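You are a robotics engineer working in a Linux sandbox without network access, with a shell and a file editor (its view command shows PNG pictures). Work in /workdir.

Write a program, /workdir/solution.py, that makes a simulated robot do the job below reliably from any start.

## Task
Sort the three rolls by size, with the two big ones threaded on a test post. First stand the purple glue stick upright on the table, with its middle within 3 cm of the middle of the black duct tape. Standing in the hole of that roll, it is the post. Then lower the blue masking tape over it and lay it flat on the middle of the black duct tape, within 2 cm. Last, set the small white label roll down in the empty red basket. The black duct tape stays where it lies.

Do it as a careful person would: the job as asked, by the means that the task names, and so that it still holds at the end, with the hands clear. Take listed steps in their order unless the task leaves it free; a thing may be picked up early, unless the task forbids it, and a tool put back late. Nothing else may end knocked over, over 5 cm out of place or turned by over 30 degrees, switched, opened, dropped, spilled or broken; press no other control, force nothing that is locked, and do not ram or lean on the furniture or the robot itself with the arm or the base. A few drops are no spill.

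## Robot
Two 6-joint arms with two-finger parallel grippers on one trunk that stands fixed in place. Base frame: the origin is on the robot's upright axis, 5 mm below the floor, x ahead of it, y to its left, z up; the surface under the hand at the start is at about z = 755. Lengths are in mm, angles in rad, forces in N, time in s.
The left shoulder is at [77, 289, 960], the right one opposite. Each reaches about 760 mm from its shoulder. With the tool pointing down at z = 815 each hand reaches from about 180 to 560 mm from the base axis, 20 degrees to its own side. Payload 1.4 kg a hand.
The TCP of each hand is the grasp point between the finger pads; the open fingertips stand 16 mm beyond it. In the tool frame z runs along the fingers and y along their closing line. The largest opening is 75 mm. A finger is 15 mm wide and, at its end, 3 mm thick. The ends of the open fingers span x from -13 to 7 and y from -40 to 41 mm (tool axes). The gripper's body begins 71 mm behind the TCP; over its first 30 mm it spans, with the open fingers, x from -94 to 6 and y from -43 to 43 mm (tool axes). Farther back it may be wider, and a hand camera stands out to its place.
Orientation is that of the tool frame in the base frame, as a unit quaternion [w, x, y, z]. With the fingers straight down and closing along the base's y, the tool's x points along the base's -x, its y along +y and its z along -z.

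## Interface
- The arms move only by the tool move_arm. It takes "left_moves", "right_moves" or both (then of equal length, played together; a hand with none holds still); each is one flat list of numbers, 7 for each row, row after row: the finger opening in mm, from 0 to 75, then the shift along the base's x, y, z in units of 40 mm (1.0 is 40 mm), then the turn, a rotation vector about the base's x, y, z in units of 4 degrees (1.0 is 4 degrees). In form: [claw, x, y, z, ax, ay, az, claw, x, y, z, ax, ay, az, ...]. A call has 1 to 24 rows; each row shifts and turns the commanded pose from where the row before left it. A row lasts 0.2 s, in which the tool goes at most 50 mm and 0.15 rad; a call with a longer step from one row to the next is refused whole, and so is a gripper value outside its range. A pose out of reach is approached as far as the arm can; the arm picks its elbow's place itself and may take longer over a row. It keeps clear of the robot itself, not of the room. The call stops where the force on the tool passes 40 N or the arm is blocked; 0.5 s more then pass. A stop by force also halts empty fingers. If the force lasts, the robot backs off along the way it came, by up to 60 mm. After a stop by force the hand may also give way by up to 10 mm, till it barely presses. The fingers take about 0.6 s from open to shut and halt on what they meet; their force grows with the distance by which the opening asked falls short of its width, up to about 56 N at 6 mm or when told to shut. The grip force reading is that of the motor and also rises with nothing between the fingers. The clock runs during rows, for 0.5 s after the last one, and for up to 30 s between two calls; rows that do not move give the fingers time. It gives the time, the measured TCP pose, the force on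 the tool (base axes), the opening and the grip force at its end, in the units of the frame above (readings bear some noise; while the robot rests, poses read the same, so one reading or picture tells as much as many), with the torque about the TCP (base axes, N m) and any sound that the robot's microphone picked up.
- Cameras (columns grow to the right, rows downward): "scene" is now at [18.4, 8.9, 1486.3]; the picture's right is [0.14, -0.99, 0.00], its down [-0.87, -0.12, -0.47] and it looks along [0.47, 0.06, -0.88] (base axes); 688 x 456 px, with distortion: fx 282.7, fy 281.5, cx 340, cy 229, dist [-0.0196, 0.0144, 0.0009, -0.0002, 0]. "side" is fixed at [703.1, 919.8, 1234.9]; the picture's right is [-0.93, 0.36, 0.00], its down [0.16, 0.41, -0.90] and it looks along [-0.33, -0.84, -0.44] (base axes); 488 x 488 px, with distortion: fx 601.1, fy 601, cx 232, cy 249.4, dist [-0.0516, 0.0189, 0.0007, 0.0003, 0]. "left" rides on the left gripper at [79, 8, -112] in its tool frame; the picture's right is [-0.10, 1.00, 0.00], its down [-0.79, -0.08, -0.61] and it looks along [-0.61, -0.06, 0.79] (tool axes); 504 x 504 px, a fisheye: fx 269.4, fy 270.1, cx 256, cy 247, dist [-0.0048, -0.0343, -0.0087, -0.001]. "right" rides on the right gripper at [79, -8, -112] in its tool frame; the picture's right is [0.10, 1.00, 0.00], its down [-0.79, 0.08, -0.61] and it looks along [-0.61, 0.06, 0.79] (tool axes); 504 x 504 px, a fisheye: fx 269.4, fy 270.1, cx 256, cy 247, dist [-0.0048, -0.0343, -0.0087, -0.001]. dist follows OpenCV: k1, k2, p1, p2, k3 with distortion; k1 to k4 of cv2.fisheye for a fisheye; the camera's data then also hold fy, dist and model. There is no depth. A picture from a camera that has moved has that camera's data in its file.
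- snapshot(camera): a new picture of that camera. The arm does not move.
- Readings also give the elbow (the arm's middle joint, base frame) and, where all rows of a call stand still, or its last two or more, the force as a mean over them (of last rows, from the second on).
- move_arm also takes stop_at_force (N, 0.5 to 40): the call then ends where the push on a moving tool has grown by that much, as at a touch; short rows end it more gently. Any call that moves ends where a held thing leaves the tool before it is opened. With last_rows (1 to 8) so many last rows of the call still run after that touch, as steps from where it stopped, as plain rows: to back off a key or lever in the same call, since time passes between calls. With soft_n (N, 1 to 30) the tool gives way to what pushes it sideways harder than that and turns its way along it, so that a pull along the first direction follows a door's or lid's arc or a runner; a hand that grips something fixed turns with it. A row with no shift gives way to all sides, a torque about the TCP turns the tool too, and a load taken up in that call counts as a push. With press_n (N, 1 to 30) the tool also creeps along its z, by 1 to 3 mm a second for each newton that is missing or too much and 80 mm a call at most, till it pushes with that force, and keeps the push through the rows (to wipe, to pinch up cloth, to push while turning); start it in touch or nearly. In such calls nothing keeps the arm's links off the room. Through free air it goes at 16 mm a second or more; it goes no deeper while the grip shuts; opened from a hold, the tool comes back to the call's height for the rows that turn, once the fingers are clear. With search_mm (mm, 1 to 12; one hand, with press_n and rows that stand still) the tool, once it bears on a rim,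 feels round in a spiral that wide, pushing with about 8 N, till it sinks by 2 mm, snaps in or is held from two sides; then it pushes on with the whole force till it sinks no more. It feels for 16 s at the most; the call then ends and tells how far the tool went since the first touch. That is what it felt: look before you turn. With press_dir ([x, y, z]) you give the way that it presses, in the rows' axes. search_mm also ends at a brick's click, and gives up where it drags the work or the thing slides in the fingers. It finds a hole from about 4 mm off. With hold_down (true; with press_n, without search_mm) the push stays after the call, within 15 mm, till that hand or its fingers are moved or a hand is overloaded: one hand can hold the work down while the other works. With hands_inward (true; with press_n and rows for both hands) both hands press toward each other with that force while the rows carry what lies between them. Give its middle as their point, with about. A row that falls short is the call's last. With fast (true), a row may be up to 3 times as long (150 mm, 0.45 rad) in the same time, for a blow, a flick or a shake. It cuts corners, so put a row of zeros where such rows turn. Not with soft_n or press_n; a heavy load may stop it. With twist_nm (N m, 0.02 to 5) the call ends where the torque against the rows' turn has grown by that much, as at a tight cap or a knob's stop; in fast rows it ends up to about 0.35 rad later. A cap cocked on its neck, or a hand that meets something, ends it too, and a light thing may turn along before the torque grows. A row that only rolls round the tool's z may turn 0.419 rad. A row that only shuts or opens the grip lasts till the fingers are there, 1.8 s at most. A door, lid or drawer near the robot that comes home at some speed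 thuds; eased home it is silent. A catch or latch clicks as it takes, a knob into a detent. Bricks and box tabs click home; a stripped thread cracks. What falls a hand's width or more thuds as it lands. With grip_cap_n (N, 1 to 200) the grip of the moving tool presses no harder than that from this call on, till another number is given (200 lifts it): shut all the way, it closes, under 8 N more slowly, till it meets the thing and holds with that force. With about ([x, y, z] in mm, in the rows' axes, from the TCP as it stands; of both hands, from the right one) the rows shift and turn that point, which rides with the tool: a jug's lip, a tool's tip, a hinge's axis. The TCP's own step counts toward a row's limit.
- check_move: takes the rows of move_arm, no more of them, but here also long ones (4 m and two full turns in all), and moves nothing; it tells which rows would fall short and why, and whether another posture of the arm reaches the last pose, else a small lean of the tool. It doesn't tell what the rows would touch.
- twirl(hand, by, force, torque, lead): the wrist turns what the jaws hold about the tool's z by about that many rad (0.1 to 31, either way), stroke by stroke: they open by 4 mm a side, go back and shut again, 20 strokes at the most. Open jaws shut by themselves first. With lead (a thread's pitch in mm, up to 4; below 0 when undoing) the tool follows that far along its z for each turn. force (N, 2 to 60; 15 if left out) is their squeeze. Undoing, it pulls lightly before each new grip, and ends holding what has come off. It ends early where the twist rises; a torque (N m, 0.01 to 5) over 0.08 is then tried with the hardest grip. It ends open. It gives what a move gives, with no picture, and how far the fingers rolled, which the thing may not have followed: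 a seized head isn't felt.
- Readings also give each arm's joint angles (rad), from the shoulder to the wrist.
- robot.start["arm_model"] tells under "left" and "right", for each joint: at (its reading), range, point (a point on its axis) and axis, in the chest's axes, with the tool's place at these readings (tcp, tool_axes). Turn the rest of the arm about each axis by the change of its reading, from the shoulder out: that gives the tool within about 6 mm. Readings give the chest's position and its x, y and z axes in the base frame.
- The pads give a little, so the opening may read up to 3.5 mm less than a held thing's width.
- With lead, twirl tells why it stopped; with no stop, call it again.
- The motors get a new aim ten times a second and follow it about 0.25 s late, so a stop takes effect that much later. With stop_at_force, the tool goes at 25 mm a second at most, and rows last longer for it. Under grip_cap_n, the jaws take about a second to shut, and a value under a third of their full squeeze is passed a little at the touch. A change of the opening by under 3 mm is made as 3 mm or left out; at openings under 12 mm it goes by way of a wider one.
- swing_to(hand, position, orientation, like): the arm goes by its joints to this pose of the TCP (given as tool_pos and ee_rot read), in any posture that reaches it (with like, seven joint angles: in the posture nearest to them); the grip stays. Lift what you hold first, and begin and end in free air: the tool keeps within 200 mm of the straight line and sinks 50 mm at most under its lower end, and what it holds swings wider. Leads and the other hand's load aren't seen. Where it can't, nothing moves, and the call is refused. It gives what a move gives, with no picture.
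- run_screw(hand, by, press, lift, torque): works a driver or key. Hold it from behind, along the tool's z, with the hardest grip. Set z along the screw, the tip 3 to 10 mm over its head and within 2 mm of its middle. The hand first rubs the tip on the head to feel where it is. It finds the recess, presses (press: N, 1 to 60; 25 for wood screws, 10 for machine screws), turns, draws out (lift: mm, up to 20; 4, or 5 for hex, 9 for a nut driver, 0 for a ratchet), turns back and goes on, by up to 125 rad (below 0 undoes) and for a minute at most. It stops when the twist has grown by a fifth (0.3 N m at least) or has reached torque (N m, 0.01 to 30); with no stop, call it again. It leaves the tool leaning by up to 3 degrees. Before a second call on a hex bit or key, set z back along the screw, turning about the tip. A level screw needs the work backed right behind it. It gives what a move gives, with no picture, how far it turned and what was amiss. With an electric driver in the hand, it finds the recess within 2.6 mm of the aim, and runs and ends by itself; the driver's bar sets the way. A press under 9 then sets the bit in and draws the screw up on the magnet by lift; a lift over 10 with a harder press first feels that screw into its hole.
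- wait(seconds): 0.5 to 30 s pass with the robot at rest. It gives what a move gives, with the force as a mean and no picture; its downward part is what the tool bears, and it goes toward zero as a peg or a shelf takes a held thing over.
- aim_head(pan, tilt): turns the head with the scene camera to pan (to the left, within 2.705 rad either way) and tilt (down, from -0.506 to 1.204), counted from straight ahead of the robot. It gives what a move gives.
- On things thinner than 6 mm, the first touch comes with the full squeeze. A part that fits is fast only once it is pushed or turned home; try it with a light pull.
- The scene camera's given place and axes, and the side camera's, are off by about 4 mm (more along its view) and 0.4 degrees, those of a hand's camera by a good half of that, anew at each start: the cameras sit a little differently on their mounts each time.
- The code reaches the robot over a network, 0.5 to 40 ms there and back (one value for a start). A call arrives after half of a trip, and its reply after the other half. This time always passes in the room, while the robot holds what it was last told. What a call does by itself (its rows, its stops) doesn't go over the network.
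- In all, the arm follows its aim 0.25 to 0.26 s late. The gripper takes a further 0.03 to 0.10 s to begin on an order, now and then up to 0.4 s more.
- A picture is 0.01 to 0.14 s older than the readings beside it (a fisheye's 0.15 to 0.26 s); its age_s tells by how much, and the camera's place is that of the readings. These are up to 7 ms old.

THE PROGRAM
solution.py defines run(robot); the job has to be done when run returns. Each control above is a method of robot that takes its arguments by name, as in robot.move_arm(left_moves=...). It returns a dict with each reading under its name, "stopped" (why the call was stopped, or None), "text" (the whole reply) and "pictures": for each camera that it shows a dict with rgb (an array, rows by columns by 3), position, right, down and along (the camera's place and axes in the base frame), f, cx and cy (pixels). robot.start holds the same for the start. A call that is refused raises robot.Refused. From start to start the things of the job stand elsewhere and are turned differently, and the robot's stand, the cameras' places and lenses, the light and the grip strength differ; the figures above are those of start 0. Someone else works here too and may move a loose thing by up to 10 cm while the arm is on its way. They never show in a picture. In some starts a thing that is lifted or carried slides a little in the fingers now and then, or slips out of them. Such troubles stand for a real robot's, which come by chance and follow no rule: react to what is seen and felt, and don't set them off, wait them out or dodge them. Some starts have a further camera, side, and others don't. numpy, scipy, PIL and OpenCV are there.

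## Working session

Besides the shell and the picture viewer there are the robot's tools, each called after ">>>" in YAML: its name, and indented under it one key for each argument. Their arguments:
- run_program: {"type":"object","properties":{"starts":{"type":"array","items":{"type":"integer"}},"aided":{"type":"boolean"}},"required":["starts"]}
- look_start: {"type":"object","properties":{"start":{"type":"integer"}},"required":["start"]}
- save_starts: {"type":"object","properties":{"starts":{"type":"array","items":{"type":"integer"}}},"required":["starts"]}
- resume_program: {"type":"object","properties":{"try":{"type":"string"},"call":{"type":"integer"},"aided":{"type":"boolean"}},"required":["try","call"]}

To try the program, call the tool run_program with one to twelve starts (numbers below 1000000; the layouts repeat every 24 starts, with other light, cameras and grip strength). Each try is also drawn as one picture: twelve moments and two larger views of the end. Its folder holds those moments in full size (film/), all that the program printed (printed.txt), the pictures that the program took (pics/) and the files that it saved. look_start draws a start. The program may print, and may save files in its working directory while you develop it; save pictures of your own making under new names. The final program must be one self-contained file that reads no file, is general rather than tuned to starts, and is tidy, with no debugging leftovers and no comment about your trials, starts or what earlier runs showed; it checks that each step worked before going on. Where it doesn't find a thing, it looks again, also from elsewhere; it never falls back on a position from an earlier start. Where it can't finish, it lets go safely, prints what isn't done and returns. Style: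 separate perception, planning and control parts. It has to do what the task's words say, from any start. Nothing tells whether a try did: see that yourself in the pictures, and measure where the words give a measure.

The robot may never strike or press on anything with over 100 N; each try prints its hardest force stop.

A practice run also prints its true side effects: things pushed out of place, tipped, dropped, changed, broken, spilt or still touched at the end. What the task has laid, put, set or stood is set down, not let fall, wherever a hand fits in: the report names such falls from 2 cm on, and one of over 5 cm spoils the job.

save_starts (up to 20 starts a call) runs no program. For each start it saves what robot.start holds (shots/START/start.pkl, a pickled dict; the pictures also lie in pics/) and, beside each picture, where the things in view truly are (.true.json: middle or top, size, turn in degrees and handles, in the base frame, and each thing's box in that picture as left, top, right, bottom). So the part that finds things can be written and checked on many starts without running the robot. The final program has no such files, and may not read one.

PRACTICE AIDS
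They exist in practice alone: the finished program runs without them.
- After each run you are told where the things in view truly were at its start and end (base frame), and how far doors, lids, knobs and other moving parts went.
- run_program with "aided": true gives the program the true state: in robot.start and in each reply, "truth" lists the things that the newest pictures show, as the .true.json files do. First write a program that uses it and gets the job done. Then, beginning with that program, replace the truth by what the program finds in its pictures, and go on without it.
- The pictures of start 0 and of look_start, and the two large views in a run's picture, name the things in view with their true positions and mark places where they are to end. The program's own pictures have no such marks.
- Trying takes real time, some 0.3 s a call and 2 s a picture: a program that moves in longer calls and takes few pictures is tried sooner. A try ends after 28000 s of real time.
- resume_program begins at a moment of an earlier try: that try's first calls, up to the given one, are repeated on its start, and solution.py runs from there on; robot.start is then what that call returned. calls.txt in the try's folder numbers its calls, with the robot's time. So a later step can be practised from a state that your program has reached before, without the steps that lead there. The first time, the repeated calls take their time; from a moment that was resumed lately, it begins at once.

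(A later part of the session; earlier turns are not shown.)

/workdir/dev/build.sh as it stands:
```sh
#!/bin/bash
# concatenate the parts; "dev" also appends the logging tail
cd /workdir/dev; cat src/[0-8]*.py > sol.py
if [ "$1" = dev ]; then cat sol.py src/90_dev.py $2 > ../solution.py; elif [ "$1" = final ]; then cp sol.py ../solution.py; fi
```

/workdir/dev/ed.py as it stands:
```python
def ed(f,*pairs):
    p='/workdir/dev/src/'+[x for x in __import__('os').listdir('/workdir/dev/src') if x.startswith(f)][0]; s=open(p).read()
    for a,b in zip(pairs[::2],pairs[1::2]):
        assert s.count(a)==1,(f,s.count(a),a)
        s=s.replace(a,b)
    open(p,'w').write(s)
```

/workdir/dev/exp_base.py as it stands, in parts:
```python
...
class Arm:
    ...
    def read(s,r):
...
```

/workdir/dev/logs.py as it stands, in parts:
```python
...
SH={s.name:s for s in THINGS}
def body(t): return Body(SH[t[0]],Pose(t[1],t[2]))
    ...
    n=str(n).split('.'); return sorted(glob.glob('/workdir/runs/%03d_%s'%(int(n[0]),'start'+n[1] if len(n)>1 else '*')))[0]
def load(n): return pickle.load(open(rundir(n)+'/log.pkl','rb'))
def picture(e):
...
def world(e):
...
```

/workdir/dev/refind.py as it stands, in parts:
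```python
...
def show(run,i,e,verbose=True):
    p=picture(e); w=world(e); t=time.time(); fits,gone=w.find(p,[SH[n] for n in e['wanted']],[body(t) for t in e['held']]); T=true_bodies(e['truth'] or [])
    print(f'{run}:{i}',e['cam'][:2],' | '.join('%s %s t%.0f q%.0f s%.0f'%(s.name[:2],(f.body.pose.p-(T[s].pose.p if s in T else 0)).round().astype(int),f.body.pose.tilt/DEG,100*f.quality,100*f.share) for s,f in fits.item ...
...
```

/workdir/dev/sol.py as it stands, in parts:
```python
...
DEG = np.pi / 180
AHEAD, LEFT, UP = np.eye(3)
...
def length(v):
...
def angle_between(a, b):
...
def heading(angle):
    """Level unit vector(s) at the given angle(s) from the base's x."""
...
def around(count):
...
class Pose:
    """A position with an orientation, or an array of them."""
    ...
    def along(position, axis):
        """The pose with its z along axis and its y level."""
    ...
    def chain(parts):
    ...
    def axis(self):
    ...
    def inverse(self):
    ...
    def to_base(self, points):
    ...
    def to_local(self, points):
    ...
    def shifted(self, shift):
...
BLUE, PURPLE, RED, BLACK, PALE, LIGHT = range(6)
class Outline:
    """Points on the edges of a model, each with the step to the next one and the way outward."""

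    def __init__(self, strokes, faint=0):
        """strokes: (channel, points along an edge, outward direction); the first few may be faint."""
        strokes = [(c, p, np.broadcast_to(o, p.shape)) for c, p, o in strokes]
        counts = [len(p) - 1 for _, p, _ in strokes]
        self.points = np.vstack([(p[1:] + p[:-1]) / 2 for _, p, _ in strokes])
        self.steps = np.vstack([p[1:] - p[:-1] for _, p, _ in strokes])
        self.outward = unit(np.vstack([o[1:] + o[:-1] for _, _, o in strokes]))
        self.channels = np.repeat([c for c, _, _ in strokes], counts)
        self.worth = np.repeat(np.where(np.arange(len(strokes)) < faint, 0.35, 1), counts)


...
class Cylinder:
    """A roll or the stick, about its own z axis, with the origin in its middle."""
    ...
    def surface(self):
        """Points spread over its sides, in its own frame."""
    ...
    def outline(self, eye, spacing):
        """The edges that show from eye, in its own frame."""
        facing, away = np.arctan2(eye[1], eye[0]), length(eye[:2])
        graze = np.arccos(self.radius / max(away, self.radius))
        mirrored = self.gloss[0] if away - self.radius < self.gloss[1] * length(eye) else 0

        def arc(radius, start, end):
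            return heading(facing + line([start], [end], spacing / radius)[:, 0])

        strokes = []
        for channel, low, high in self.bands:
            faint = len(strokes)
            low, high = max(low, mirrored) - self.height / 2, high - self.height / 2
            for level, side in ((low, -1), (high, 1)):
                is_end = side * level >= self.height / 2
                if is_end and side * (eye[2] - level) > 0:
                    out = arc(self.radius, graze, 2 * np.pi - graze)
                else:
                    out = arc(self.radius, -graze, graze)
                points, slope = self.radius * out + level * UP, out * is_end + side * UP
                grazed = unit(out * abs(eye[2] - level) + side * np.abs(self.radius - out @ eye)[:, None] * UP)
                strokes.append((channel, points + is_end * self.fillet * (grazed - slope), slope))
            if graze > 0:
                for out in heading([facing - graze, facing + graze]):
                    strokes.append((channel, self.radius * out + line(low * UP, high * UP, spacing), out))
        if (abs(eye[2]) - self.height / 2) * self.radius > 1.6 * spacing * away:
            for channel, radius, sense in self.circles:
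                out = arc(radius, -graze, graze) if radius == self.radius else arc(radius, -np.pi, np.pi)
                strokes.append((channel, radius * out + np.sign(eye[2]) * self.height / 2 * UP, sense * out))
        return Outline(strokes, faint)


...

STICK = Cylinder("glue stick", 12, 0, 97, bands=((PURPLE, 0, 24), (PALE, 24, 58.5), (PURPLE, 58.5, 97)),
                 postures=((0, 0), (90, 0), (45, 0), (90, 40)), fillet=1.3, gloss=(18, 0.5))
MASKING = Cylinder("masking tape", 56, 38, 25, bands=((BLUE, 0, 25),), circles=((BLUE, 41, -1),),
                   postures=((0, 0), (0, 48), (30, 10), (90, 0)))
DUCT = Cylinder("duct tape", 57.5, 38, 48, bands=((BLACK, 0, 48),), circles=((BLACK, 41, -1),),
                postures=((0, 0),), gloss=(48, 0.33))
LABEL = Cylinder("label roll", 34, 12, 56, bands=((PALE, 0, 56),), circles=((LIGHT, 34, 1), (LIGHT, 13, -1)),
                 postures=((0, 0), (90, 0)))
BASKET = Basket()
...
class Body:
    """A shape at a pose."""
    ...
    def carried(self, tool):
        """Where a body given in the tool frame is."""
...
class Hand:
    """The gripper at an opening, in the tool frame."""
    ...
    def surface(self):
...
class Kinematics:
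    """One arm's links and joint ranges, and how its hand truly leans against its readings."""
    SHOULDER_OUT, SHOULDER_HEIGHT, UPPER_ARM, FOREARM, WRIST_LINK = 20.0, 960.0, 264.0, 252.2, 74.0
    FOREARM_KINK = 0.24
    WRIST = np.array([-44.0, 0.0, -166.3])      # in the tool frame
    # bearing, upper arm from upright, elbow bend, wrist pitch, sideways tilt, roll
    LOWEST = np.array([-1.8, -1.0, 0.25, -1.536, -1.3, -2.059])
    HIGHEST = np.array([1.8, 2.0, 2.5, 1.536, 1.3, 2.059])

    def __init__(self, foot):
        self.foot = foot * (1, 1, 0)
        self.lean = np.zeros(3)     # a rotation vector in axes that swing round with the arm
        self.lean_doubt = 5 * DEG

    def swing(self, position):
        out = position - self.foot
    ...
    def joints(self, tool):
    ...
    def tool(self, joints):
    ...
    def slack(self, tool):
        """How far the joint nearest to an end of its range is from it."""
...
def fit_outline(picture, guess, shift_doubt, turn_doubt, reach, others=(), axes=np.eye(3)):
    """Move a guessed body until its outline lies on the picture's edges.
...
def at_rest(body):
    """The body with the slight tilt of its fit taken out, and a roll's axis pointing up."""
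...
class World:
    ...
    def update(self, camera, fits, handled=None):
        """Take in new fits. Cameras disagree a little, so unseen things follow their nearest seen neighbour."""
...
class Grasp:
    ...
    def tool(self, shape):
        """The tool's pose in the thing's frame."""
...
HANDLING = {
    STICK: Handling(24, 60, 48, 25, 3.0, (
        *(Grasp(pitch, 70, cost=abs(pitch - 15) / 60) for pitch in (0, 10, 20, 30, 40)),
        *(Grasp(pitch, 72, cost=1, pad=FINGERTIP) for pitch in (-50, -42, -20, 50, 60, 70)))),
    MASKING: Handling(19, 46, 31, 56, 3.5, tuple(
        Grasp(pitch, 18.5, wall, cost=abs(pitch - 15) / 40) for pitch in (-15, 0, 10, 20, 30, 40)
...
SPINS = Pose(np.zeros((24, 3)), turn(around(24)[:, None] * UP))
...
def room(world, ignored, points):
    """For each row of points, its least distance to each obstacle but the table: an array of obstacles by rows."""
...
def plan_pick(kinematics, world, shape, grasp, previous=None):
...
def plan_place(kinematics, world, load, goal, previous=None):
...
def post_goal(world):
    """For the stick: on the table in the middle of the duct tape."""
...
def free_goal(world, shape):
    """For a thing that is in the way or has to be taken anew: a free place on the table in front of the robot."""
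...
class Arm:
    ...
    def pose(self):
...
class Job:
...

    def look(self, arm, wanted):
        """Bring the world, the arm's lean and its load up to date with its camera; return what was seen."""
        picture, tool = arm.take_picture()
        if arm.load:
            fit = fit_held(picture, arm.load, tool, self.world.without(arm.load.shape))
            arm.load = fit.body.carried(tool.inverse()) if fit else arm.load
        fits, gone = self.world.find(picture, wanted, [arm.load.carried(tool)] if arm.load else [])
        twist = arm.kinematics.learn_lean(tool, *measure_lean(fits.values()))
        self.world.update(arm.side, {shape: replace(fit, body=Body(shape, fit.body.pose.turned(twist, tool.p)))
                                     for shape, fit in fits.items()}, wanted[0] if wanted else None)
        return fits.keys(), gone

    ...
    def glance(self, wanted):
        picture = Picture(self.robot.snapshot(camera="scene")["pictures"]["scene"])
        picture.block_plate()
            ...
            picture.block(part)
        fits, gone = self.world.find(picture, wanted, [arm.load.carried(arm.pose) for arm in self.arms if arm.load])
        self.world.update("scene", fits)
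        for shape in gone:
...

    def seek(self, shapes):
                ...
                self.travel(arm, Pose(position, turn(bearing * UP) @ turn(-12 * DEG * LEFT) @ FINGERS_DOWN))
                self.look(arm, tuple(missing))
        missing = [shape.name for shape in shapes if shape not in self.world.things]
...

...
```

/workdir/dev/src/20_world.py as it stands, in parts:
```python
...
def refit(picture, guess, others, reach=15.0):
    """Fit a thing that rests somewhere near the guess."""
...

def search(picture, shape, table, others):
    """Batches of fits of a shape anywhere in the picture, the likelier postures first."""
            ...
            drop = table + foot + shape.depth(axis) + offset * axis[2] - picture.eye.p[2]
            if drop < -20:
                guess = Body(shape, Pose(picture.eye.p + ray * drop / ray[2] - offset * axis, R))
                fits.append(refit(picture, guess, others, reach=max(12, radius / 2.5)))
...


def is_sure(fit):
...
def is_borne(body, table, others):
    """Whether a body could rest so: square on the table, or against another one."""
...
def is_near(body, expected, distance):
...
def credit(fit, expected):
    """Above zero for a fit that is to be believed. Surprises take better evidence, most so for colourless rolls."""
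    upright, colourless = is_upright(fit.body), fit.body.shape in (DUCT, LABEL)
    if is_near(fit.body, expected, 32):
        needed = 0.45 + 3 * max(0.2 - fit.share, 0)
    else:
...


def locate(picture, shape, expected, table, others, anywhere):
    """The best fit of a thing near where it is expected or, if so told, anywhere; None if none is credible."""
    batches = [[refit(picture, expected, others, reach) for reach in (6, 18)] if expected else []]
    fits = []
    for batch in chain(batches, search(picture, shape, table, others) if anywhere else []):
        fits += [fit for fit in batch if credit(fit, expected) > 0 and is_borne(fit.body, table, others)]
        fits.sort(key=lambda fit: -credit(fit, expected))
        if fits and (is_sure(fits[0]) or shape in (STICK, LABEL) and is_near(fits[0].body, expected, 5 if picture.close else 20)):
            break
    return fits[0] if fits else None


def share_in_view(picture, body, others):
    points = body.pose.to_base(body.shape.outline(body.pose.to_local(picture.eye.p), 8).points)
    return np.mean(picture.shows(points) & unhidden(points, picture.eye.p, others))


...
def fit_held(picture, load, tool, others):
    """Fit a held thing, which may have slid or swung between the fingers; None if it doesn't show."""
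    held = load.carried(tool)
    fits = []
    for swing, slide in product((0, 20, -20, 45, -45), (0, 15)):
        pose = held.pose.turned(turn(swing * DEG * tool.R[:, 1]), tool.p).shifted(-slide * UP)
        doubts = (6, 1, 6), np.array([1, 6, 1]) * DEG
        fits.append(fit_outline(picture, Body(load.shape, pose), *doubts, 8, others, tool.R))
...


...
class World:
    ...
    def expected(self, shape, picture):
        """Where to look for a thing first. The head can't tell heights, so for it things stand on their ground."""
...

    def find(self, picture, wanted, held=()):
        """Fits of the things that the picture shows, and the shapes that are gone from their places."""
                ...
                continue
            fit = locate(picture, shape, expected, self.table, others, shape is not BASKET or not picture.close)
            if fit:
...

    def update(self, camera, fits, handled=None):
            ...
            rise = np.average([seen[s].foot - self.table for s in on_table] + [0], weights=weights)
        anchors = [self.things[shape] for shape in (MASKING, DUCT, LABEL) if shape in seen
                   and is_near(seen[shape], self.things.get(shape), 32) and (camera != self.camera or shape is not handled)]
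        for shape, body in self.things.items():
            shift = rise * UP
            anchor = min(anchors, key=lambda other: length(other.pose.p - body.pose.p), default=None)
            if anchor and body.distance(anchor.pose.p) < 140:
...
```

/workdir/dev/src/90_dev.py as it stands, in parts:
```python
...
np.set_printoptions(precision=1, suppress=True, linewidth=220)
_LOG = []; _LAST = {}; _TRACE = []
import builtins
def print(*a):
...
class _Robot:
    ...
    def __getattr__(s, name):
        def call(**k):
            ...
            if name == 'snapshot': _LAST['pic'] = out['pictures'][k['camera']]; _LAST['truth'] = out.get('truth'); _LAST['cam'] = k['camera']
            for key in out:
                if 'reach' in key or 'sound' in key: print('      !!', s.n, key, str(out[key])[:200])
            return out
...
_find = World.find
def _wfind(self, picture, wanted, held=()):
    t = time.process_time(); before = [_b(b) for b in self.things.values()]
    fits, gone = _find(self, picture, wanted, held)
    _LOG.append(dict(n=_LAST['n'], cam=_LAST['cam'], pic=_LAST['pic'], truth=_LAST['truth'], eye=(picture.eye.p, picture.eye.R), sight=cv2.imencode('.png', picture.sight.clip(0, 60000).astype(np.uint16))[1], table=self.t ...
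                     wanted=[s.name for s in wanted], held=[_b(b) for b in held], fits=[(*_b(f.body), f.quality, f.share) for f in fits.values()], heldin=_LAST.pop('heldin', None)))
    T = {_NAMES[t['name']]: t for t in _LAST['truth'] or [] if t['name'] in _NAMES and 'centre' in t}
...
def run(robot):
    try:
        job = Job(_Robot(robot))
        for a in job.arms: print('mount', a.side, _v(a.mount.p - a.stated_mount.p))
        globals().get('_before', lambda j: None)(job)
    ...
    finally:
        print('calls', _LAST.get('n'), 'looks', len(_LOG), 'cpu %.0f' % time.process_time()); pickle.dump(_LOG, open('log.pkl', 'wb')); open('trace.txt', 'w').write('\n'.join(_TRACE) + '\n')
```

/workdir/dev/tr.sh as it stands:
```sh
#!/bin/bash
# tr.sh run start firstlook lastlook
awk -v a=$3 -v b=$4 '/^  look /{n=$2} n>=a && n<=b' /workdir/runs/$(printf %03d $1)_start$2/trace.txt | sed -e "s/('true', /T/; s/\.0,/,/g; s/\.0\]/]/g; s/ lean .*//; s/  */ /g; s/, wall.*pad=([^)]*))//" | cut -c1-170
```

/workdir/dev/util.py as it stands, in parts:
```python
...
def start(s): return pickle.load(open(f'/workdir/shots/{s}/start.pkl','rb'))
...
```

View /workdir/dev/a.png

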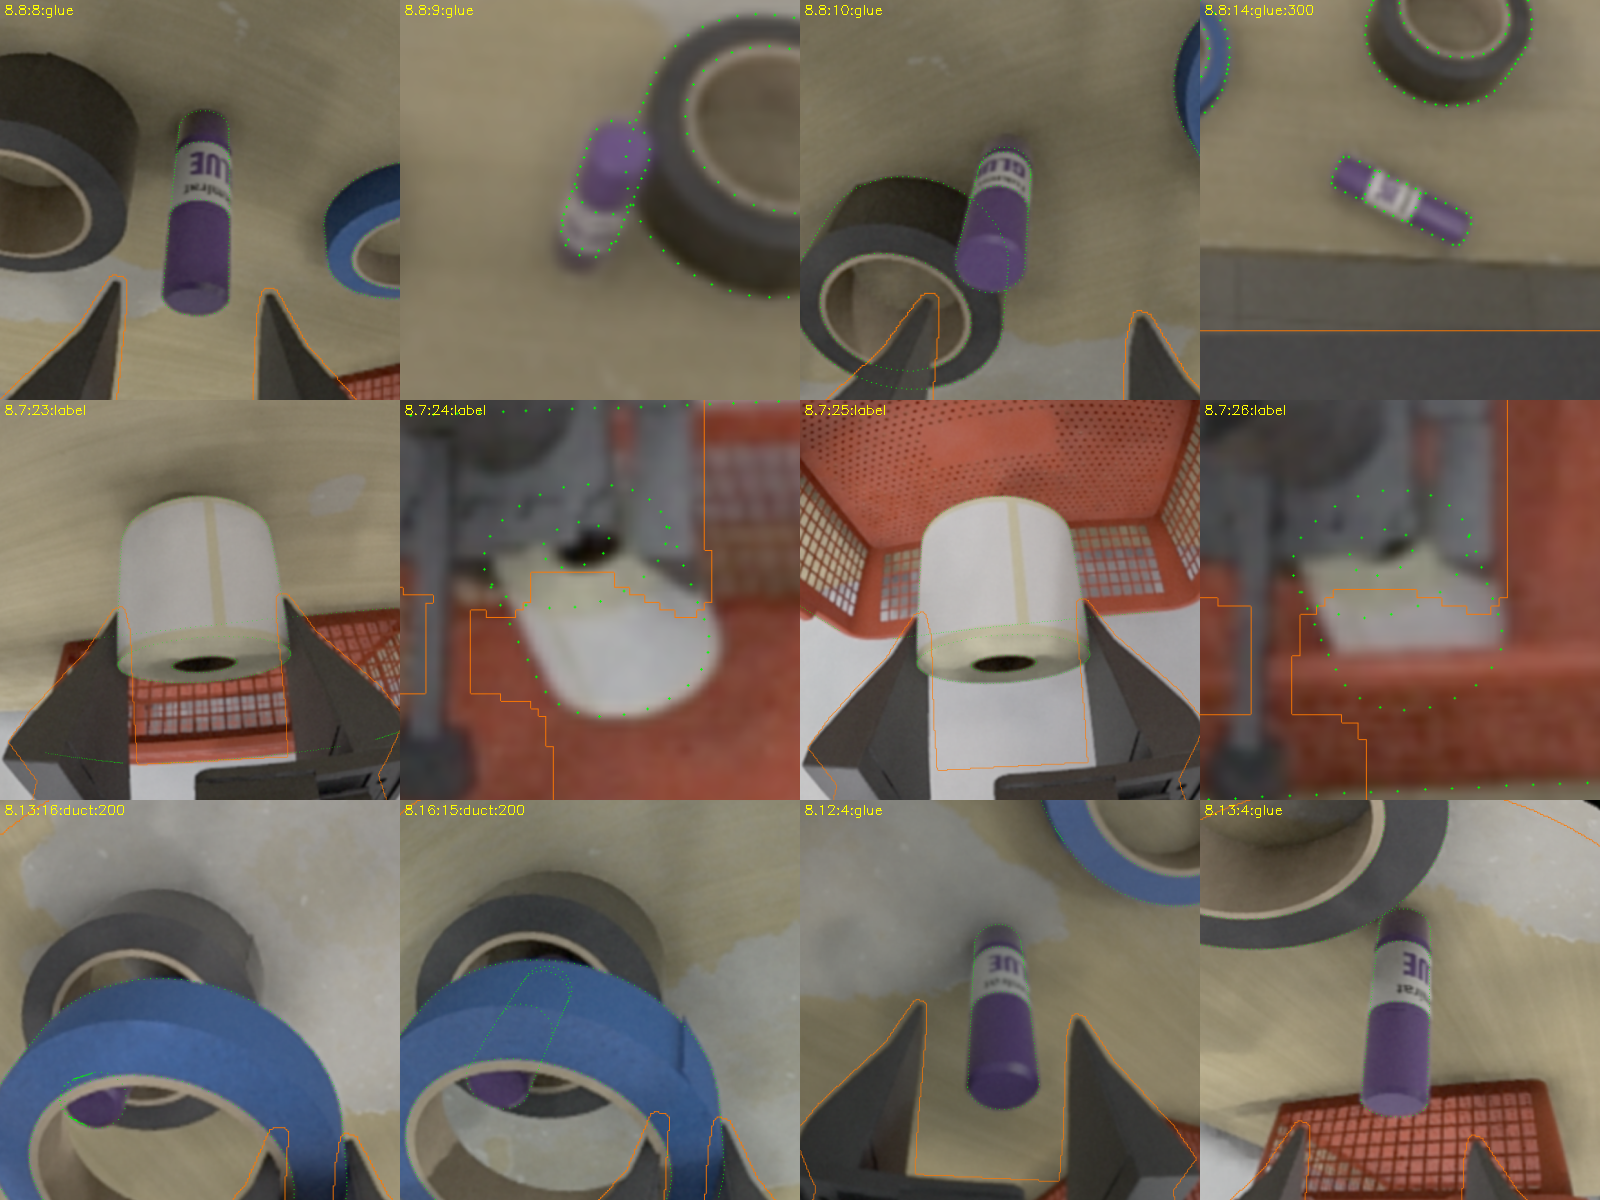

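```bash
cd /workdir/dev && ./tr.sh 8 8 0 4 | grep -v -E "touch_down|basket|maskin|label|settle"; ./tr.sh 8 7 26 28 | grep -v -E "touch_down|maskin|glue"; ./tr.sh 8 10 24 26 | grep -v -E "touch_down|maskin|glue"; grep -B12 -m1 Setback ../runs/008_start17/trace.txt | cut -c1-150;  python logs.py 8.7:27 8.10:25 8.10:26 8.8:4 8.12:23 8.12:24
```

```text
mount left [1.8 0.2 -1.9]
mount right [1.6 0.4 -1.6]
 l survey call 2 to [250.0 450.0 990] by [-17.6 392.6 33.3] err [2.1 1.0 -0.6] [0.5 -0.0 0] F [-1.2, -2, -1.6] w 75.0
 r survey call 3 to [250.0 -450.0 990] by [-118.0 -219.7 33.9] err [1.7 0.6 -0.8] [-0.4 -0.1 -0] F [3.3, -1, 1.7] w 75.0
 look 0 call 4 scene table 755.0 0.8s 
 glue s [558.5 -76.6 803.4] ax [-0.0 -0] q0.86 s1.00 T[563, -94, 786], 0)
 duct t [412.5 -237.9 777.8] ax [-0.1 0] q1.00 s1.00 T[413, -258, 768], 0)
PICK ('right', Grasp(pitch=30, level=70, 'stand the glue stick in the duct tape')
 r line_up call 5 to [554.5 -78.9 901.9] by [302.8 370.5 -87.3] err [-3.8 -3.6 4] [-0.2 0.3 0.1] F [-7, -3.6, -1.4] w 60.0
 look 1 call 7 right table 755.0 0.5s UNSEEN ['duct tape']
 glue s [562.1 -94.6 792.6] ax [0.1 -0.4] q0.86 s1.00 T[563, -94, 786], 0)
 look 2 call 10 right table 744.4 0.4s UNSEEN ['duct tape']
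 glue s [562.8 -98.3 791.3] ax [-0.0 -0] q0.88 s1.00 T[563, -94, 786], 0)
 look 3 call 12 right table 742.8 0.4s UNSEEN ['duct tape']
 glue s [562.6 -98.8 791.2] ax [-0.0 0.1] q0.88 s1.00 T[563, -94, 786], 0)
 look 4 call 15 right table 742.7 0.4s 
 glue s [561.5 -98.6 793.7] ax [-1.4 -0.8] q0.63 s1.00 T[563, -94, 786], 0)
 duct t [839.3 641.9 756.6] ax [0.4 -0] q0.93 s0.40 T[413, -258, 768], 0)
GRIP right
 r new call 17 to [558.8 -100.7 852] by [0.0 0.0 38.5] err [-5.7 -2.2 -18.3] [-0.7 2.1 0.1] F [0.3, 0, -2.4] w 23.7
 in hand [6.9 -0.1 18.8] [-28.8 0.1 -49.6] change 0.5 mm 0.2 deg
 look 26 call 87 scene table 761.4 0.0s 
 basket [688.5 306.5 817.1] ax [-0.3 -0.1] q0.89 s0.71 T[683, 304, 809], 0)
 label [623.9 302.8 805.6] ax [0.6 -0.3] q0.83 s1.00 held T[624, 301, 793], 1)
 in hand [21.8 -0.3 28.4] [-48.0 0.9 -31.3] change 17.0 mm 21.0 deg
 look 27 call 88 left table 761.4 0.1s 
 basket [679.7 306.1 816.3] ax [-0.1 -0.2] q0.79 s0.73 T[683, 304, 809], 0)
 label [617.8 302.2 787.5] ax [21.4 0.8] q0.63 s0.59 held T[623, 301, 791], 1)
 l line_up call 89 to [619.9 302.7 955.3] by [0.0 0.0 130] err [-0.8 -0.7 -18.7] [0.0 1.8 -0.1] F [-2.4, -0.3, -3.8] w 66.8
 l line_up call 90 to [726.3 401.4 969.1] by [107.2 99.4 32.5] err [0.4 -3.4 10.5] [1.9 0.7 -0.8] F [-9.9, -0.7, -3.1] w 66.8
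 l settle call 91 to [726.3 401.4 969.1] by [-0.4 3.4 -10.5] err [0.2 0.6 -9] [0.4 0.6 0.7] F [3.5, -0.8, -0.2] w 66.8
 look 28 call 92 scene table 761.4 0.0s 
 basket [688.4 306.2 817] ax [-0.2 -0.1] q1.00 s0.76 T[683, 304, 809], 0)
 label [736.2 408.5 926.2] ax [0.6 -0.4] q0.63 s0.59 held T[731, 403, 919], 20)
 look 24 call 85 left table 741.7 0.1s UNSEEN ['basket']
 label [373.3 423.4 769.9] ax [-2.7 -4] q0.74 s1.00 T[372, 418, 769], 0)
 l settle call 86 to [368.4 423.4 776.7] by [0.3 -1.0 -45.6] err [1.0 -1.4 3.4] [-0.6 -0.4 -0.7] F [0.1, -1, 4.3] w 75.0
 look 25 call 87 left table 741.9 0.1s UNSEEN ['basket']
 label [376.2 420.2 771.4] ax [0.9 -4.2] q0.83 s1.00 T[377, 418, 769], 0)
 l settle call 88 to [371.4 419.7 778.3] by [2.0 -2.3 -1.8] err [1.3 2.4 -0.1] [0.5 -0.4 0.4] F [-0.8, 2.3, 3] w 75.0
 look 26 call 89 left table 743.5 0.1s UNSEEN ['basket']
 label [376.8 420.2 771.3] ax [0.5 -0.6] q0.84 s1.00 T[377, 420, 769], 0)
GRIP left
 l new call 91 to [347.2 422.4 816.5] by [-25.0 0.0 38.5] err [-10.1 -4.6 -10.6] [-0.4 2.6 0.3] F [-0.1, -2.4, -4.4] w 67.6
 in hand [3.0 0.2 8.5] [-38.0 -0.3 -42.8] change 3.0 mm 3.1 deg
    l settle     call 92 to [643.5 431.4 804.1] by [-8.0 -4.3 -1.9] err [-3.6 1.8 -14.2] [-0.2 1.5 -0.1] F [12.3, 2.6, -3.2] w 67.0 lean [-0.9 -1.2]
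    l settle     call 93 to [642.4 431.9 797.8] by [2.5 -1.3 7.9] err [-1.3 -0.9 -4.9] [-0.1 0.7 -0.2] F [4.2, 1.6, -4.3] w 67.0 lean [-0.9 -1.2]
  look 28 call 94 scene table 750.6 0.0s  
      basket [646.4 353.8 805.6] ax [-0.1 -0.3] q0.87 s0.68  ('true', [650.0, 352.0, 803.0], 0)
      label  [643.5 432.0 787.8] ax [0.7 0.1] q0.74 s1.00 held ('true', [643.0, 437.0, 780.0], 3)
   in hand [1.5 -0.2 5.3] [-39.2 -1.5 -41.8] change 0.2 mm 0.1 deg
  look 29 call 95 left table 750.6 0.1s  UNSEEN ['basket']
      label  [643.9 432.0 787.8] ax [0.8 0.0] q0.75 s1.00 held ('true', [643.0, 437.0, 780.0], 3)
    l touch_down call 96 to [642.6 432.5 790.4] by [1.5 1.5 -2.5] err [-1.7 -1.4 2.0] [-0.0 0.1 -0.0] F [-0.9, -0.8, -1.9] w 67.0 lean [-0.9 -1.2]
    l touch_down call 97 to [642.4 432.6 789.9] by [1.5 1.5 -2.5] err [1.2 -0.2 5.2] [0.2 -0.6 0.0] F [-3.7, -0.7, -1.1] w 67.0 lean [-0.9 -1.2]
    l touch_down call 98 to [644.5 433.1 792.6] by [0.9 0.7 -2.5] err [3.0 -0.5 7.0] [0.1 -0.7 0.2] F [-6.8, -0.4, -0.5] w 67.0 lean [-0.9 -1.2]
    l touch_down call 99 to [647.5 432.6 829.6] by [0.0 0.0 30.0] err [-2.2 0.7 -16.0] [-0.2 1.1 0.0] F [8.0, 1.6, -4.6] w 67.0 lean [-0.9 -1.2]
Setback: something is under the label roll.
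```

View /workdir/dev/a.png

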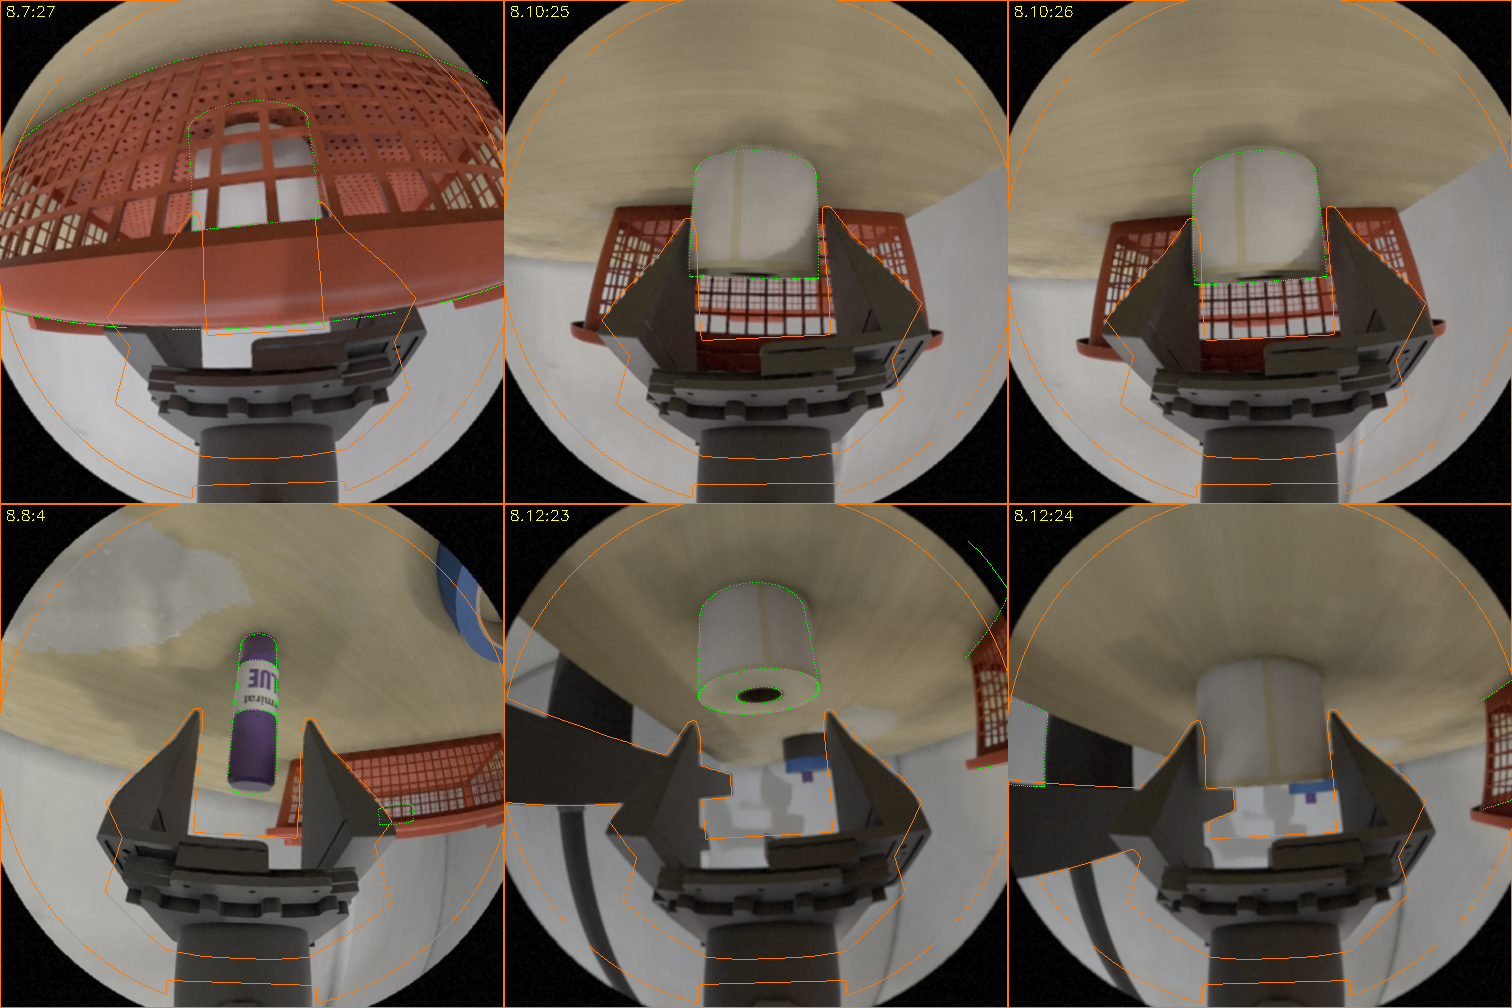

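```bash
cd /workdir/dev && head -c 1500 ../runs/008_start8/calls.txt; ls ../runs/008_start8; python - <<'E'
from logs import *
e=load('8.8')[14]; w=world(e); w.things.update({SH[t[0]]:at_rest(body(t)) for t in e['fits']})
K={s:Kinematics(np.array([60,y,0.])) for s,y in (('l',300),('r',-300))}
for g in HANDLING[STICK].grasps:
    print(g.pitch,[(s,round(plan_pick(k,w,STICK,g)[1],1),round(plan_place(k,w,Body(STICK,g.tool(STICK).inverse()),post_goal(w))[1],1),round(plan_place(k,w,Body(STICK,g.tool(STICK).inverse()),free_goal(w,STICK))[1],1)) for s,k in K.items()].__repr__().replace('np.float64',''))
E
```

```text
1 1.2 s aim_head
2 4.7 s move_arm
3 7.3 s move_arm
4 7.3 s snapshot
5 12.3 s move_arm
6 13.0 s move_arm
7 13.0 s snapshot
8 15.1 s move_arm
9 15.8 s move_arm
10 15.8 s snapshot
11 16.9 s move_arm
12 17.0 s snapshot
13 19.2 s move_arm
14 19.9 s move_arm
15 19.9 s snapshot
16 23.0 s move_arm
17 24.8 s move_arm
18 24.8 s snapshot
19 28.4 s move_arm
20 29.2 s move_arm
21 29.2 s snapshot
22 31.2 s move_arm
23 31.2 s snapshot
24 32.2 s move_arm
25 32.9 s move_arm
26 33.7 s move_arm
27 34.4 s move_arm
28 35.1 s move_arm
29 35.8 s move_arm
30 36.6 s move_arm
31 37.3 s move_arm
32 38.6 s move_arm
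33 40.7 s move_arm
34 40.7 s snapshot
35 44.0 s move_arm
36 44.0 s snapshot
37 47.5 s move_arm
38 48.2 s move_arm
39 48.2 s snapshot
40 49.7 s move_arm
41 50.4 s move_arm
42 50.4 s snapshot
43 52.3 s move_arm
44 53.0 s move_arm
45 53.0 s snapshot
46 55.9 s move_arm
47 57.6 s move_arm
48 57.6 s snapshot
49 59.5 s move_arm
50 62.4 s move_arm
51 62.4 s snapshot
52 63.1 s snapshot
53 63.4 s snapshot
54 63.6 s snapshot
55 63.8 s snapshot
56 64.0 s snapshot
57 64.3 s snapshot
58 64.5 s snapshot
59 64.7 s snapshot
60 64.8 s snapshot
61 65.0 s snapshot
62 65.2 s snapshot
63 65.4 s snapshot
64 65.6 s snapshot
calls.txt
film
film.png
log.pkl
pics
printed.txt
solution.py
trace.txt
0 [('l', (inf), (inf), (0.6)), ('r', (inf), (0.1), (0.5))]
10 [('l', (inf), (inf), (0.5)), ('r', (inf), (0.1), (0.5))]
20 [('l', (inf), (inf), (0.5)), ('r', (inf), (0.2), (0.5))]
30 [('l', (inf), (inf), (0.5)), ('r', (inf), (0.3), (0.6))]
40 [('l', (inf), (inf), (0.5)), ('r', (inf), (0.4), (0.8))]
-50 [('l', (inf), (inf), (1.0)), ('r', (inf), (1.1), (0.9))]
-42 [('l', (inf), (inf), (0.8)), ('r', (inf), (0.7), (0.8))]
-20 [('l', (inf), (inf), (0.7)), ('r', (inf), (0.2), (0.5))]
50 [('l', (inf), (0.1), (0.5)), ('r', (inf), (0.3), (1.0))]
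60 [('l', (inf), (0.2), (0.5)), ('r', (inf), (0.6), (1.2))]
70 [('l', (inf), (1.4), (1.5)), ('r', (inf), (2.1), (2.4))]
```

```bash
cd /workdir/dev && python - <<'E'
from logs import *
e=load('8.8')[14]; w=world(e); w.things.update({SH[t[0]]:at_rest(body(t)) for t in e['fits']})
k=Kinematics(np.array([60,-300,0.]))
for g in HANDLING[STICK].grasps[5:]:
    tools=w.things[STICK].pose@SPINS@g.tool(STICK); i=np.argmin(tools.axis[:,2]); t=tools[i]; h=Hand(60).surface()
    print(g.pitch,t.p,t.axis*10,k.joints(t)/DEG,k.slack(t)/DEG,(t.to_base(h)[:,2]-w.table).min(),room(w,STICK,t.to_base(h)[None]).ravel())
import json; print(json.dumps(start(0)['arm_model']['right']))
E
```

```text
-50 [ 269.3 -217.   761.1] [ 3.1  6.2 -7.2] [  2.5  10.5 152.8 -22.1  37.6  52.5] -9.564772830727174 1.0840416698686113 [50.  50.  50.  50.  50.  50.  13.3]
-42 [ 268.9 -217.8  760.2] [ 3.5  7.1 -6.1] [ -4.   16.5 155.4 -31.9  46.9  56.1] -12.204889775727208 -2.776993438737918 [50.  50.  50.  50.  50.  50.  18.8]
-20 [ 268.2 -219.2  757.1] [ 4.3  8.6 -2.7] [-20.   42.4 154.5 -52.2  73.   67.6] -11.302375707520328 -58.65452462150097 [ 50.   50.   50.   50.   50.   50.  -14.2]
50 [ 269.3 -217.   761.1] [ 3.1  6.2 -7.2] [ -18.9   36.2  151.4  -28.5   43.7 -100.4] -8.150955239865004 -6.195088698294626 [50.  50.  50.  50.  50.  50.   3.3]
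60 [ 269.8 -216.   762.1] [ 2.5  5.  -8.3] [ -12.    24.7  152.4  -20.4   33.  -107.2] -9.130223384221853 2.706095685382593 [50.  50.  50.  50.  50.  50.  16.2]
70 [ 270.4 -214.7  762.9] [ 1.8  3.7 -9.1] [  -4.1   15.4  150.8   -9.6   22.3 -114.1] -7.5416430512905634 2.8048836938269233 [50.  50.  50.  50.  50.  50.  12.4]
{"at": [0.50091, 0.2049, 0.0, 1.64742, 1.28561, 1.56364, 0.50318], "range": [[-2.58309, 3.01942], [-1.53589, 2.05949], [0.0, 0.0], [0.03491, 3.05433], [-1.53589, 1.53589], [0.03491, 3.10669], [-2.05949, 2.05949]], "point": [[60.0, -300.0, -40.9], [77.5, -290.4, 0.0], [77.5, -290.4, 0.0], [124.7, -264.6, 258.5], [345.7, -143.5, 248.1], [380.6, -124.4, 174.2], [346.0, -143.1, 138.8]], "axis": [[0.0, 0.0, 1.0], [-0.4803, 0.8771, 0.0], [0.0, 0.0, 0.0], [-0.4803, 0.8771, 0.0], [-0.4803, 0.8771, 0.0], [-0.8771, -0.4803, -0.0037], [-0.0002, 0.008, -1.0]], "slides": [false, false, false, false, false, false, false], "tcp": [301.9, -142.0, 7.8], "tool_axes": [[-1.0, 0.0021, 0.0002], [0.0021, 1.0, 0.008], [-0.0002, 0.008, -1.0]]}
```

```bash
cd /workdir/dev && python - <<'E'
from ed import ed
ed('00','''    def __init__(self, strokes, faint=0):
        """strokes: (channel, points along an edge, outward direction); the first few may be faint."""
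        strokes = [(c, p, np.broadcast_to(o, p.shape)) for c, p, o in strokes]
''','''    def __init__(self, plain, faint=()):
        """Takes strokes of (channel, points along an edge, outward direction); faint ones often don't show."""
        strokes = [(c, p, np.broadcast_to(o, p.shape)) for c, p, o in (*plain, *faint)]
''',"np.repeat(np.where(np.arange(len(strokes)) < faint, 0.35, 1), counts)","np.repeat([1] * len(plain) + [0.35] * len(faint), counts)",
'''        strokes = []
        for channel, low, high in self.bands:
            faint = len(strokes)
''','''        plain, faint = [], []
        for channel, low, high in self.bands:
            strokes = plain if high == self.height > self.gloss[0] else faint
''',
'''                if is_end and side * (eye[2] - level) > 0:
                    out = arc(self.radius, graze, 2 * np.pi - graze)
                else:
                    out = arc(self.radius, -graze, graze)
''','''                faces_eye = is_end and side * (eye[2] - level) > 0
                out = arc(self.radius, *((graze, 2 * np.pi - graze) if faces_eye else (-graze, graze)))
''',
'''                strokes.append((channel, points + is_end * self.fillet * (grazed - slope), slope))
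''','''                points += is_end * self.fillet * (grazed - slope)
                (plain if faces_eye else strokes).append((channel, points, slope))
''',
'''                strokes.append((channel, radius * out + np.sign(eye[2]) * self.height / 2 * UP, sense * out))
        return Outline(strokes, faint)''','''                points = radius * out + np.sign(eye[2]) * self.height / 2 * UP
                (faint if radius == self.radius else plain).append((channel, points, sense * out))
        return Outline(plain, faint)''',
"circles=((BLACK, 41, -1),),","circles=((PALE, 57.5, 1), (BLACK, 41, -1)),")
E
./build.sh; cat > cal.py <<'E'
from logs import *
import sol,dataclasses
D=[]
for d in sorted(glob.glob('/workdir/runs/00[78]_*')):
    L=pickle.load(open(d+'/log.pkl','rb'))
    for i,e in enumerate(L[:10]):
        F={t[0]:t for t in e['fits']}
        if e['cam']!='scene' and 'glue stick' in F and 'duct tape' in F and F['glue stick'][4]>.9 and F['duct tape'][4]>.45 and length(F['glue stick'][1]-F['duct tape'][1])<170:
            D.append((picture(e),body(F['glue stick']),body(F['duct tape']),length((F['glue stick'][1]-F['duct tape'][1])[:2])<30))
print(len(D))
def ev(**k):
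    sh=dataclasses.replace(STICK,**k); R=[]
    for p,s,d,post in D:
        f=fit_outline(p,Body(sh,Pose.along(s.pose.p,d.pose.axis)),(20,20,10),np.array([3,3,5])*DEG,6,[d])
        R.append((d.pose.to_local(f.body.pose.p)[2]+24-sh.height/2,f.quality,angle_between(f.body.pose.axis,d.pose.axis)/DEG,post))
    R=np.array(R); print(k,'dz %.1f sd %.1f post %.1f q %.3f tilt %.2f'%(R[:,0].mean(),R[:,0].std(),R[R[:,3]>0,0].mean(),R[:,1].mean(),R[:,2].mean()))
for r in (12,12.2,12.4,12.6): ev(radius=r)
for a,b in ((23,58.5),(25,58.5),(24,57.5),(24,59.5),(23,57.5),(22,57)): ev(radius=12.4,bands=((PURPLE,0,a),(PALE,a,b),(PURPLE,b,97)))
for h in (99,100): ev(radius=12.4,height=h,bands=((PURPLE,0,24*h/97),(PALE,24*h/97,58.5*h/97),(PURPLE,58.5*h/97,h)))
E
python cal.py; python track.py 8.13:16:duct:200 8.16:15:duct:200 8.12:24:label; python -c "
from logs import *
print([t for t in load('8.8')[0]['truth'] if 'glue' in t['name']])"
```

```text
45
{'radius': 12} dz 0.9 sd 1.2 post 1.0 q 0.832 tilt 0.78
{'radius': 12.2} dz -0.4 sd 1.0 post -0.2 q 0.846 tilt 0.58
{'radius': 12.4} dz -1.6 sd 1.1 post -1.6 q 0.852 tilt 0.50
{'radius': 12.6} dz -2.9 sd 1.4 post -2.9 q 0.862 tilt 0.58
{'radius': 12.4, 'bands': ((1, 0, 23), (4, 23, 58.5), (1, 58.5, 97))} dz -1.3 sd 1.0 post -1.2 q 0.854 tilt 0.90
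{'radius': 12.4, 'bands': ((1, 0, 25), (4, 25, 58.5), (1, 58.5, 97))} dz -2.0 sd 1.3 post -1.9 q 0.850 tilt 1.11
{'radius': 12.4, 'bands': ((1, 0, 24), (4, 24, 57.5), (1, 57.5, 97))} dz -3.0 sd 1.7 post -3.1 q 0.823 tilt 1.50
{'radius': 12.4, 'bands': ((1, 0, 24), (4, 24, 59.5), (1, 59.5, 97))} dz -0.2 sd 1.0 post 0.1 q 0.864 tilt 1.20
{'radius': 12.4, 'bands': ((1, 0, 23), (4, 23, 57.5), (1, 57.5, 97))} dz -2.7 sd 1.4 post -2.8 q 0.831 tilt 0.68
{'radius': 12.4, 'bands': ((1, 0, 22), (4, 22, 57), (1, 57, 97))} dz -2.9 sd 1.6 post -3.1 q 0.819 tilt 0.61
{'radius': 12.4, 'height': 99, 'bands': ((1, 0, 24.49484536082474), (4, 24.49484536082474, 59.70618556701031), (1, 59.70618556701031, 99))} dz -4.2 sd 1.2 post -4.2 q 0.843 tilt 0.63
{'radius': 12.4, 'height': 100, 'bands': ((1, 0, 24.742268041237114), (4, 24.742268041237114, 60.30927835051546), (1, 60.30927835051546, 100))} dz -5.4 sd 1.2 post -5.5 q 0.835 tilt 0.79
['8.13', '16', 'duct', '200'] [(array([ 3.7, -3.3, -2.4]), np.float64(0.15), np.float64(0.6)), (array([ 13.6, -10.5,   1.5]), np.float64(0.34), np.float64(0.62))]
['8.16', '15', 'duct', '200'] [(array([ 2.4, -1.4, -6.5]), np.float64(0.15), np.float64(0.58)), (array([-1.2, -8.7, -6.2]), np.float64(0.16), np.float64(0.56))]
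['8.12', '24', 'label'] [(array([1.1, 4.5, 5. ]), np.float64(0.6), np.float64(1.0)), (array([1.1, 4.5, 5. ]), np.float64(0.59), np.float64(1.0))]
[{'name': 'glue stick', 'centre': [563.0, -94.0, 786.0], 'size': [24.0, 24.0, 84.0], 'yaw': -93.0, 'tilt': 0, 'foot_top_z': [744.0, 828.0]}]
```

```bash
cd /workdir/dev && python - <<'E'
from ed import ed
ed('00','Cylinder("glue stick", 12, 0, 97','Cylinder("glue stick", 12.2, 0, 97',"HIGHEST = np.array([1.8, 2.0, 2.5,","HIGHEST = np.array([1.8, 2.0, 2.72,")
s=open('src/20_world.py').read()
a=s.index('def locate('); b=s.index('def share_in_view')
s=s[:a]+'''def locate(picture, shape, expected, table, others, anywhere):
    """The best fit of a thing near where it is expected or, if so told, anywhere; None if none is credible."""
    fits = []
    for batch in chain(search_near(picture, expected, others) if expected else [],
                       search(picture, shape, table, others) if anywhere else []):
        fits += [fit for fit in batch if credit(fit, expected) > 0 and is_borne(fit.body, table, others)]
        fits.sort(key=lambda fit: -credit(fit, expected))
        unmoved = fits and is_near(fits[0].body, expected, 7 if picture.close else 20)
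        if fits and is_sure(fits[0]) or unmoved and shape in (STICK, LABEL):
            break
    return fits[0] if fits else None


'''+s[b:]
open('src/20_world.py','w').write(s)
ed('20','''def search(picture''','''def search_near(picture, expected, others):
    """Batches of fits, begun ever farther from where a thing is expected."""
    yield [refit(picture, expected, others, reach) for reach in (6, 18)]
    for distance in 16, 32:
        yield [refit(picture, Body(expected.shape, expected.pose.shifted(nudge)), others, 12)
               for nudge in distance * heading(around(distance // 3))]


def search(picture''',
'''            if drop < -20:
''','''            if drop < -20 and ray[2] < -0.4 * length(ray):
''',
"    if is_near(fit.body, expected, 32):\n        needed","    if is_near(fit.body, expected, 38):\n        needed",
'''    held = load.carried(tool)
    fits = []
''','''    held = load.carried(tool)
    if share_in_view(picture, held, others) < 0.6:
        return None
    fits = []
''',
"def find(self, picture, wanted, held=()):","def find(self, picture, wanted, sought, held):",
"shape is not BASKET or not picture.close)","shape in sought)",
'''(MASKING, DUCT, LABEL) if shape in seen
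                   and is_near(seen[shape], self.things.get(shape), 32)''','''(MASKING, DUCT, LABEL, STICK) if shape in seen
                   and is_near(seen[shape], self.things.get(shape), 38)''',
"key=lambda other: length(other.pose.p - body.pose.p), default=None)","key=lambda other: length(other.pose.p - body.pose.p) - other.shape.radius, default=None)")
ed('50',"def look(self, arm, wanted):","def look(self, arm, wanted, sought=()):","self.world.find(picture, wanted, [arm.load.carried(tool)]","self.world.find(picture, wanted, sought, [arm.load.carried(tool)]",
"self.world.find(picture, wanted, [arm.load.carried(arm.pose)","self.world.find(picture, wanted, wanted, [arm.load.carried(arm.pose)",
"self.look(arm, tuple(missing))","self.look(arm, tuple(missing), missing)")
ed('90',"def _wfind(self, picture, wanted, held=()):","def _wfind(self, picture, wanted, sought, held):","_find(self, picture, wanted, held)","_find(self, picture, wanted, sought, held)",
"wanted=[s.name for s in wanted],","wanted=[s.name for s in wanted], sought=[s.name for s in sought],",
"            for key in out:\n","            if name == 'move_arm': _MOVES.append((s.n, k, {a: b for a, b in out.items() if a not in ('pictures', 'text', 'truth')}))\n            for key in out:\n",
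"_TRACE = []","_TRACE = []; _MOVES = []",
"        job = Job(_Robot(robot))\n","        _MOVES.append((0, {}, {a: b for a, b in robot.start.items() if a not in ('pictures', 'text', 'truth')}))\n        job = Job(_Robot(robot))\n",
"pickle.dump(_LOG, open('log.pkl', 'wb'));","pickle.dump(_LOG, open('log.pkl', 'wb')); pickle.dump(_MOVES, open('moves.pkl', 'wb'));")
s=open('refind.py').read().replace("[SH[n] for n in e['wanted']],","[SH[n] for n in e['wanted']],[SH[n] for n in e.get('sought',e['wanted'] if e['cam']=='scene' else [])],"); open('refind.py','w').write(s)
E
./build.sh dev; python refind.py 8.13:16,1 8.16:15 8.12:24 8.8:4 7.5:27,24 7.4:18
```

```text
8.13:16 ri du [10  2 13] t1 q84 s67  0.5s
8.13:1 ri du [11 21 14] t6 q96 s61 ['label roll', 'glue stick'] 0.9s
8.16:15 ri gl [2 5 9] t0 q89 s24 | du [5 1 5] t1 q94 s60  0.7s
8.12:24 le la [0 1 7] t0 q60 s100  0.0s
8.8:4 ri gl [ 0 -4  0] t1 q67 s100  0.5s
7.5:27 le la [ 11  13 -16] t1 q81 s100  0.2s
7.5:24 le  ['label roll'] 0.3s
7.4:18 le  ['label roll'] 0.4s
```

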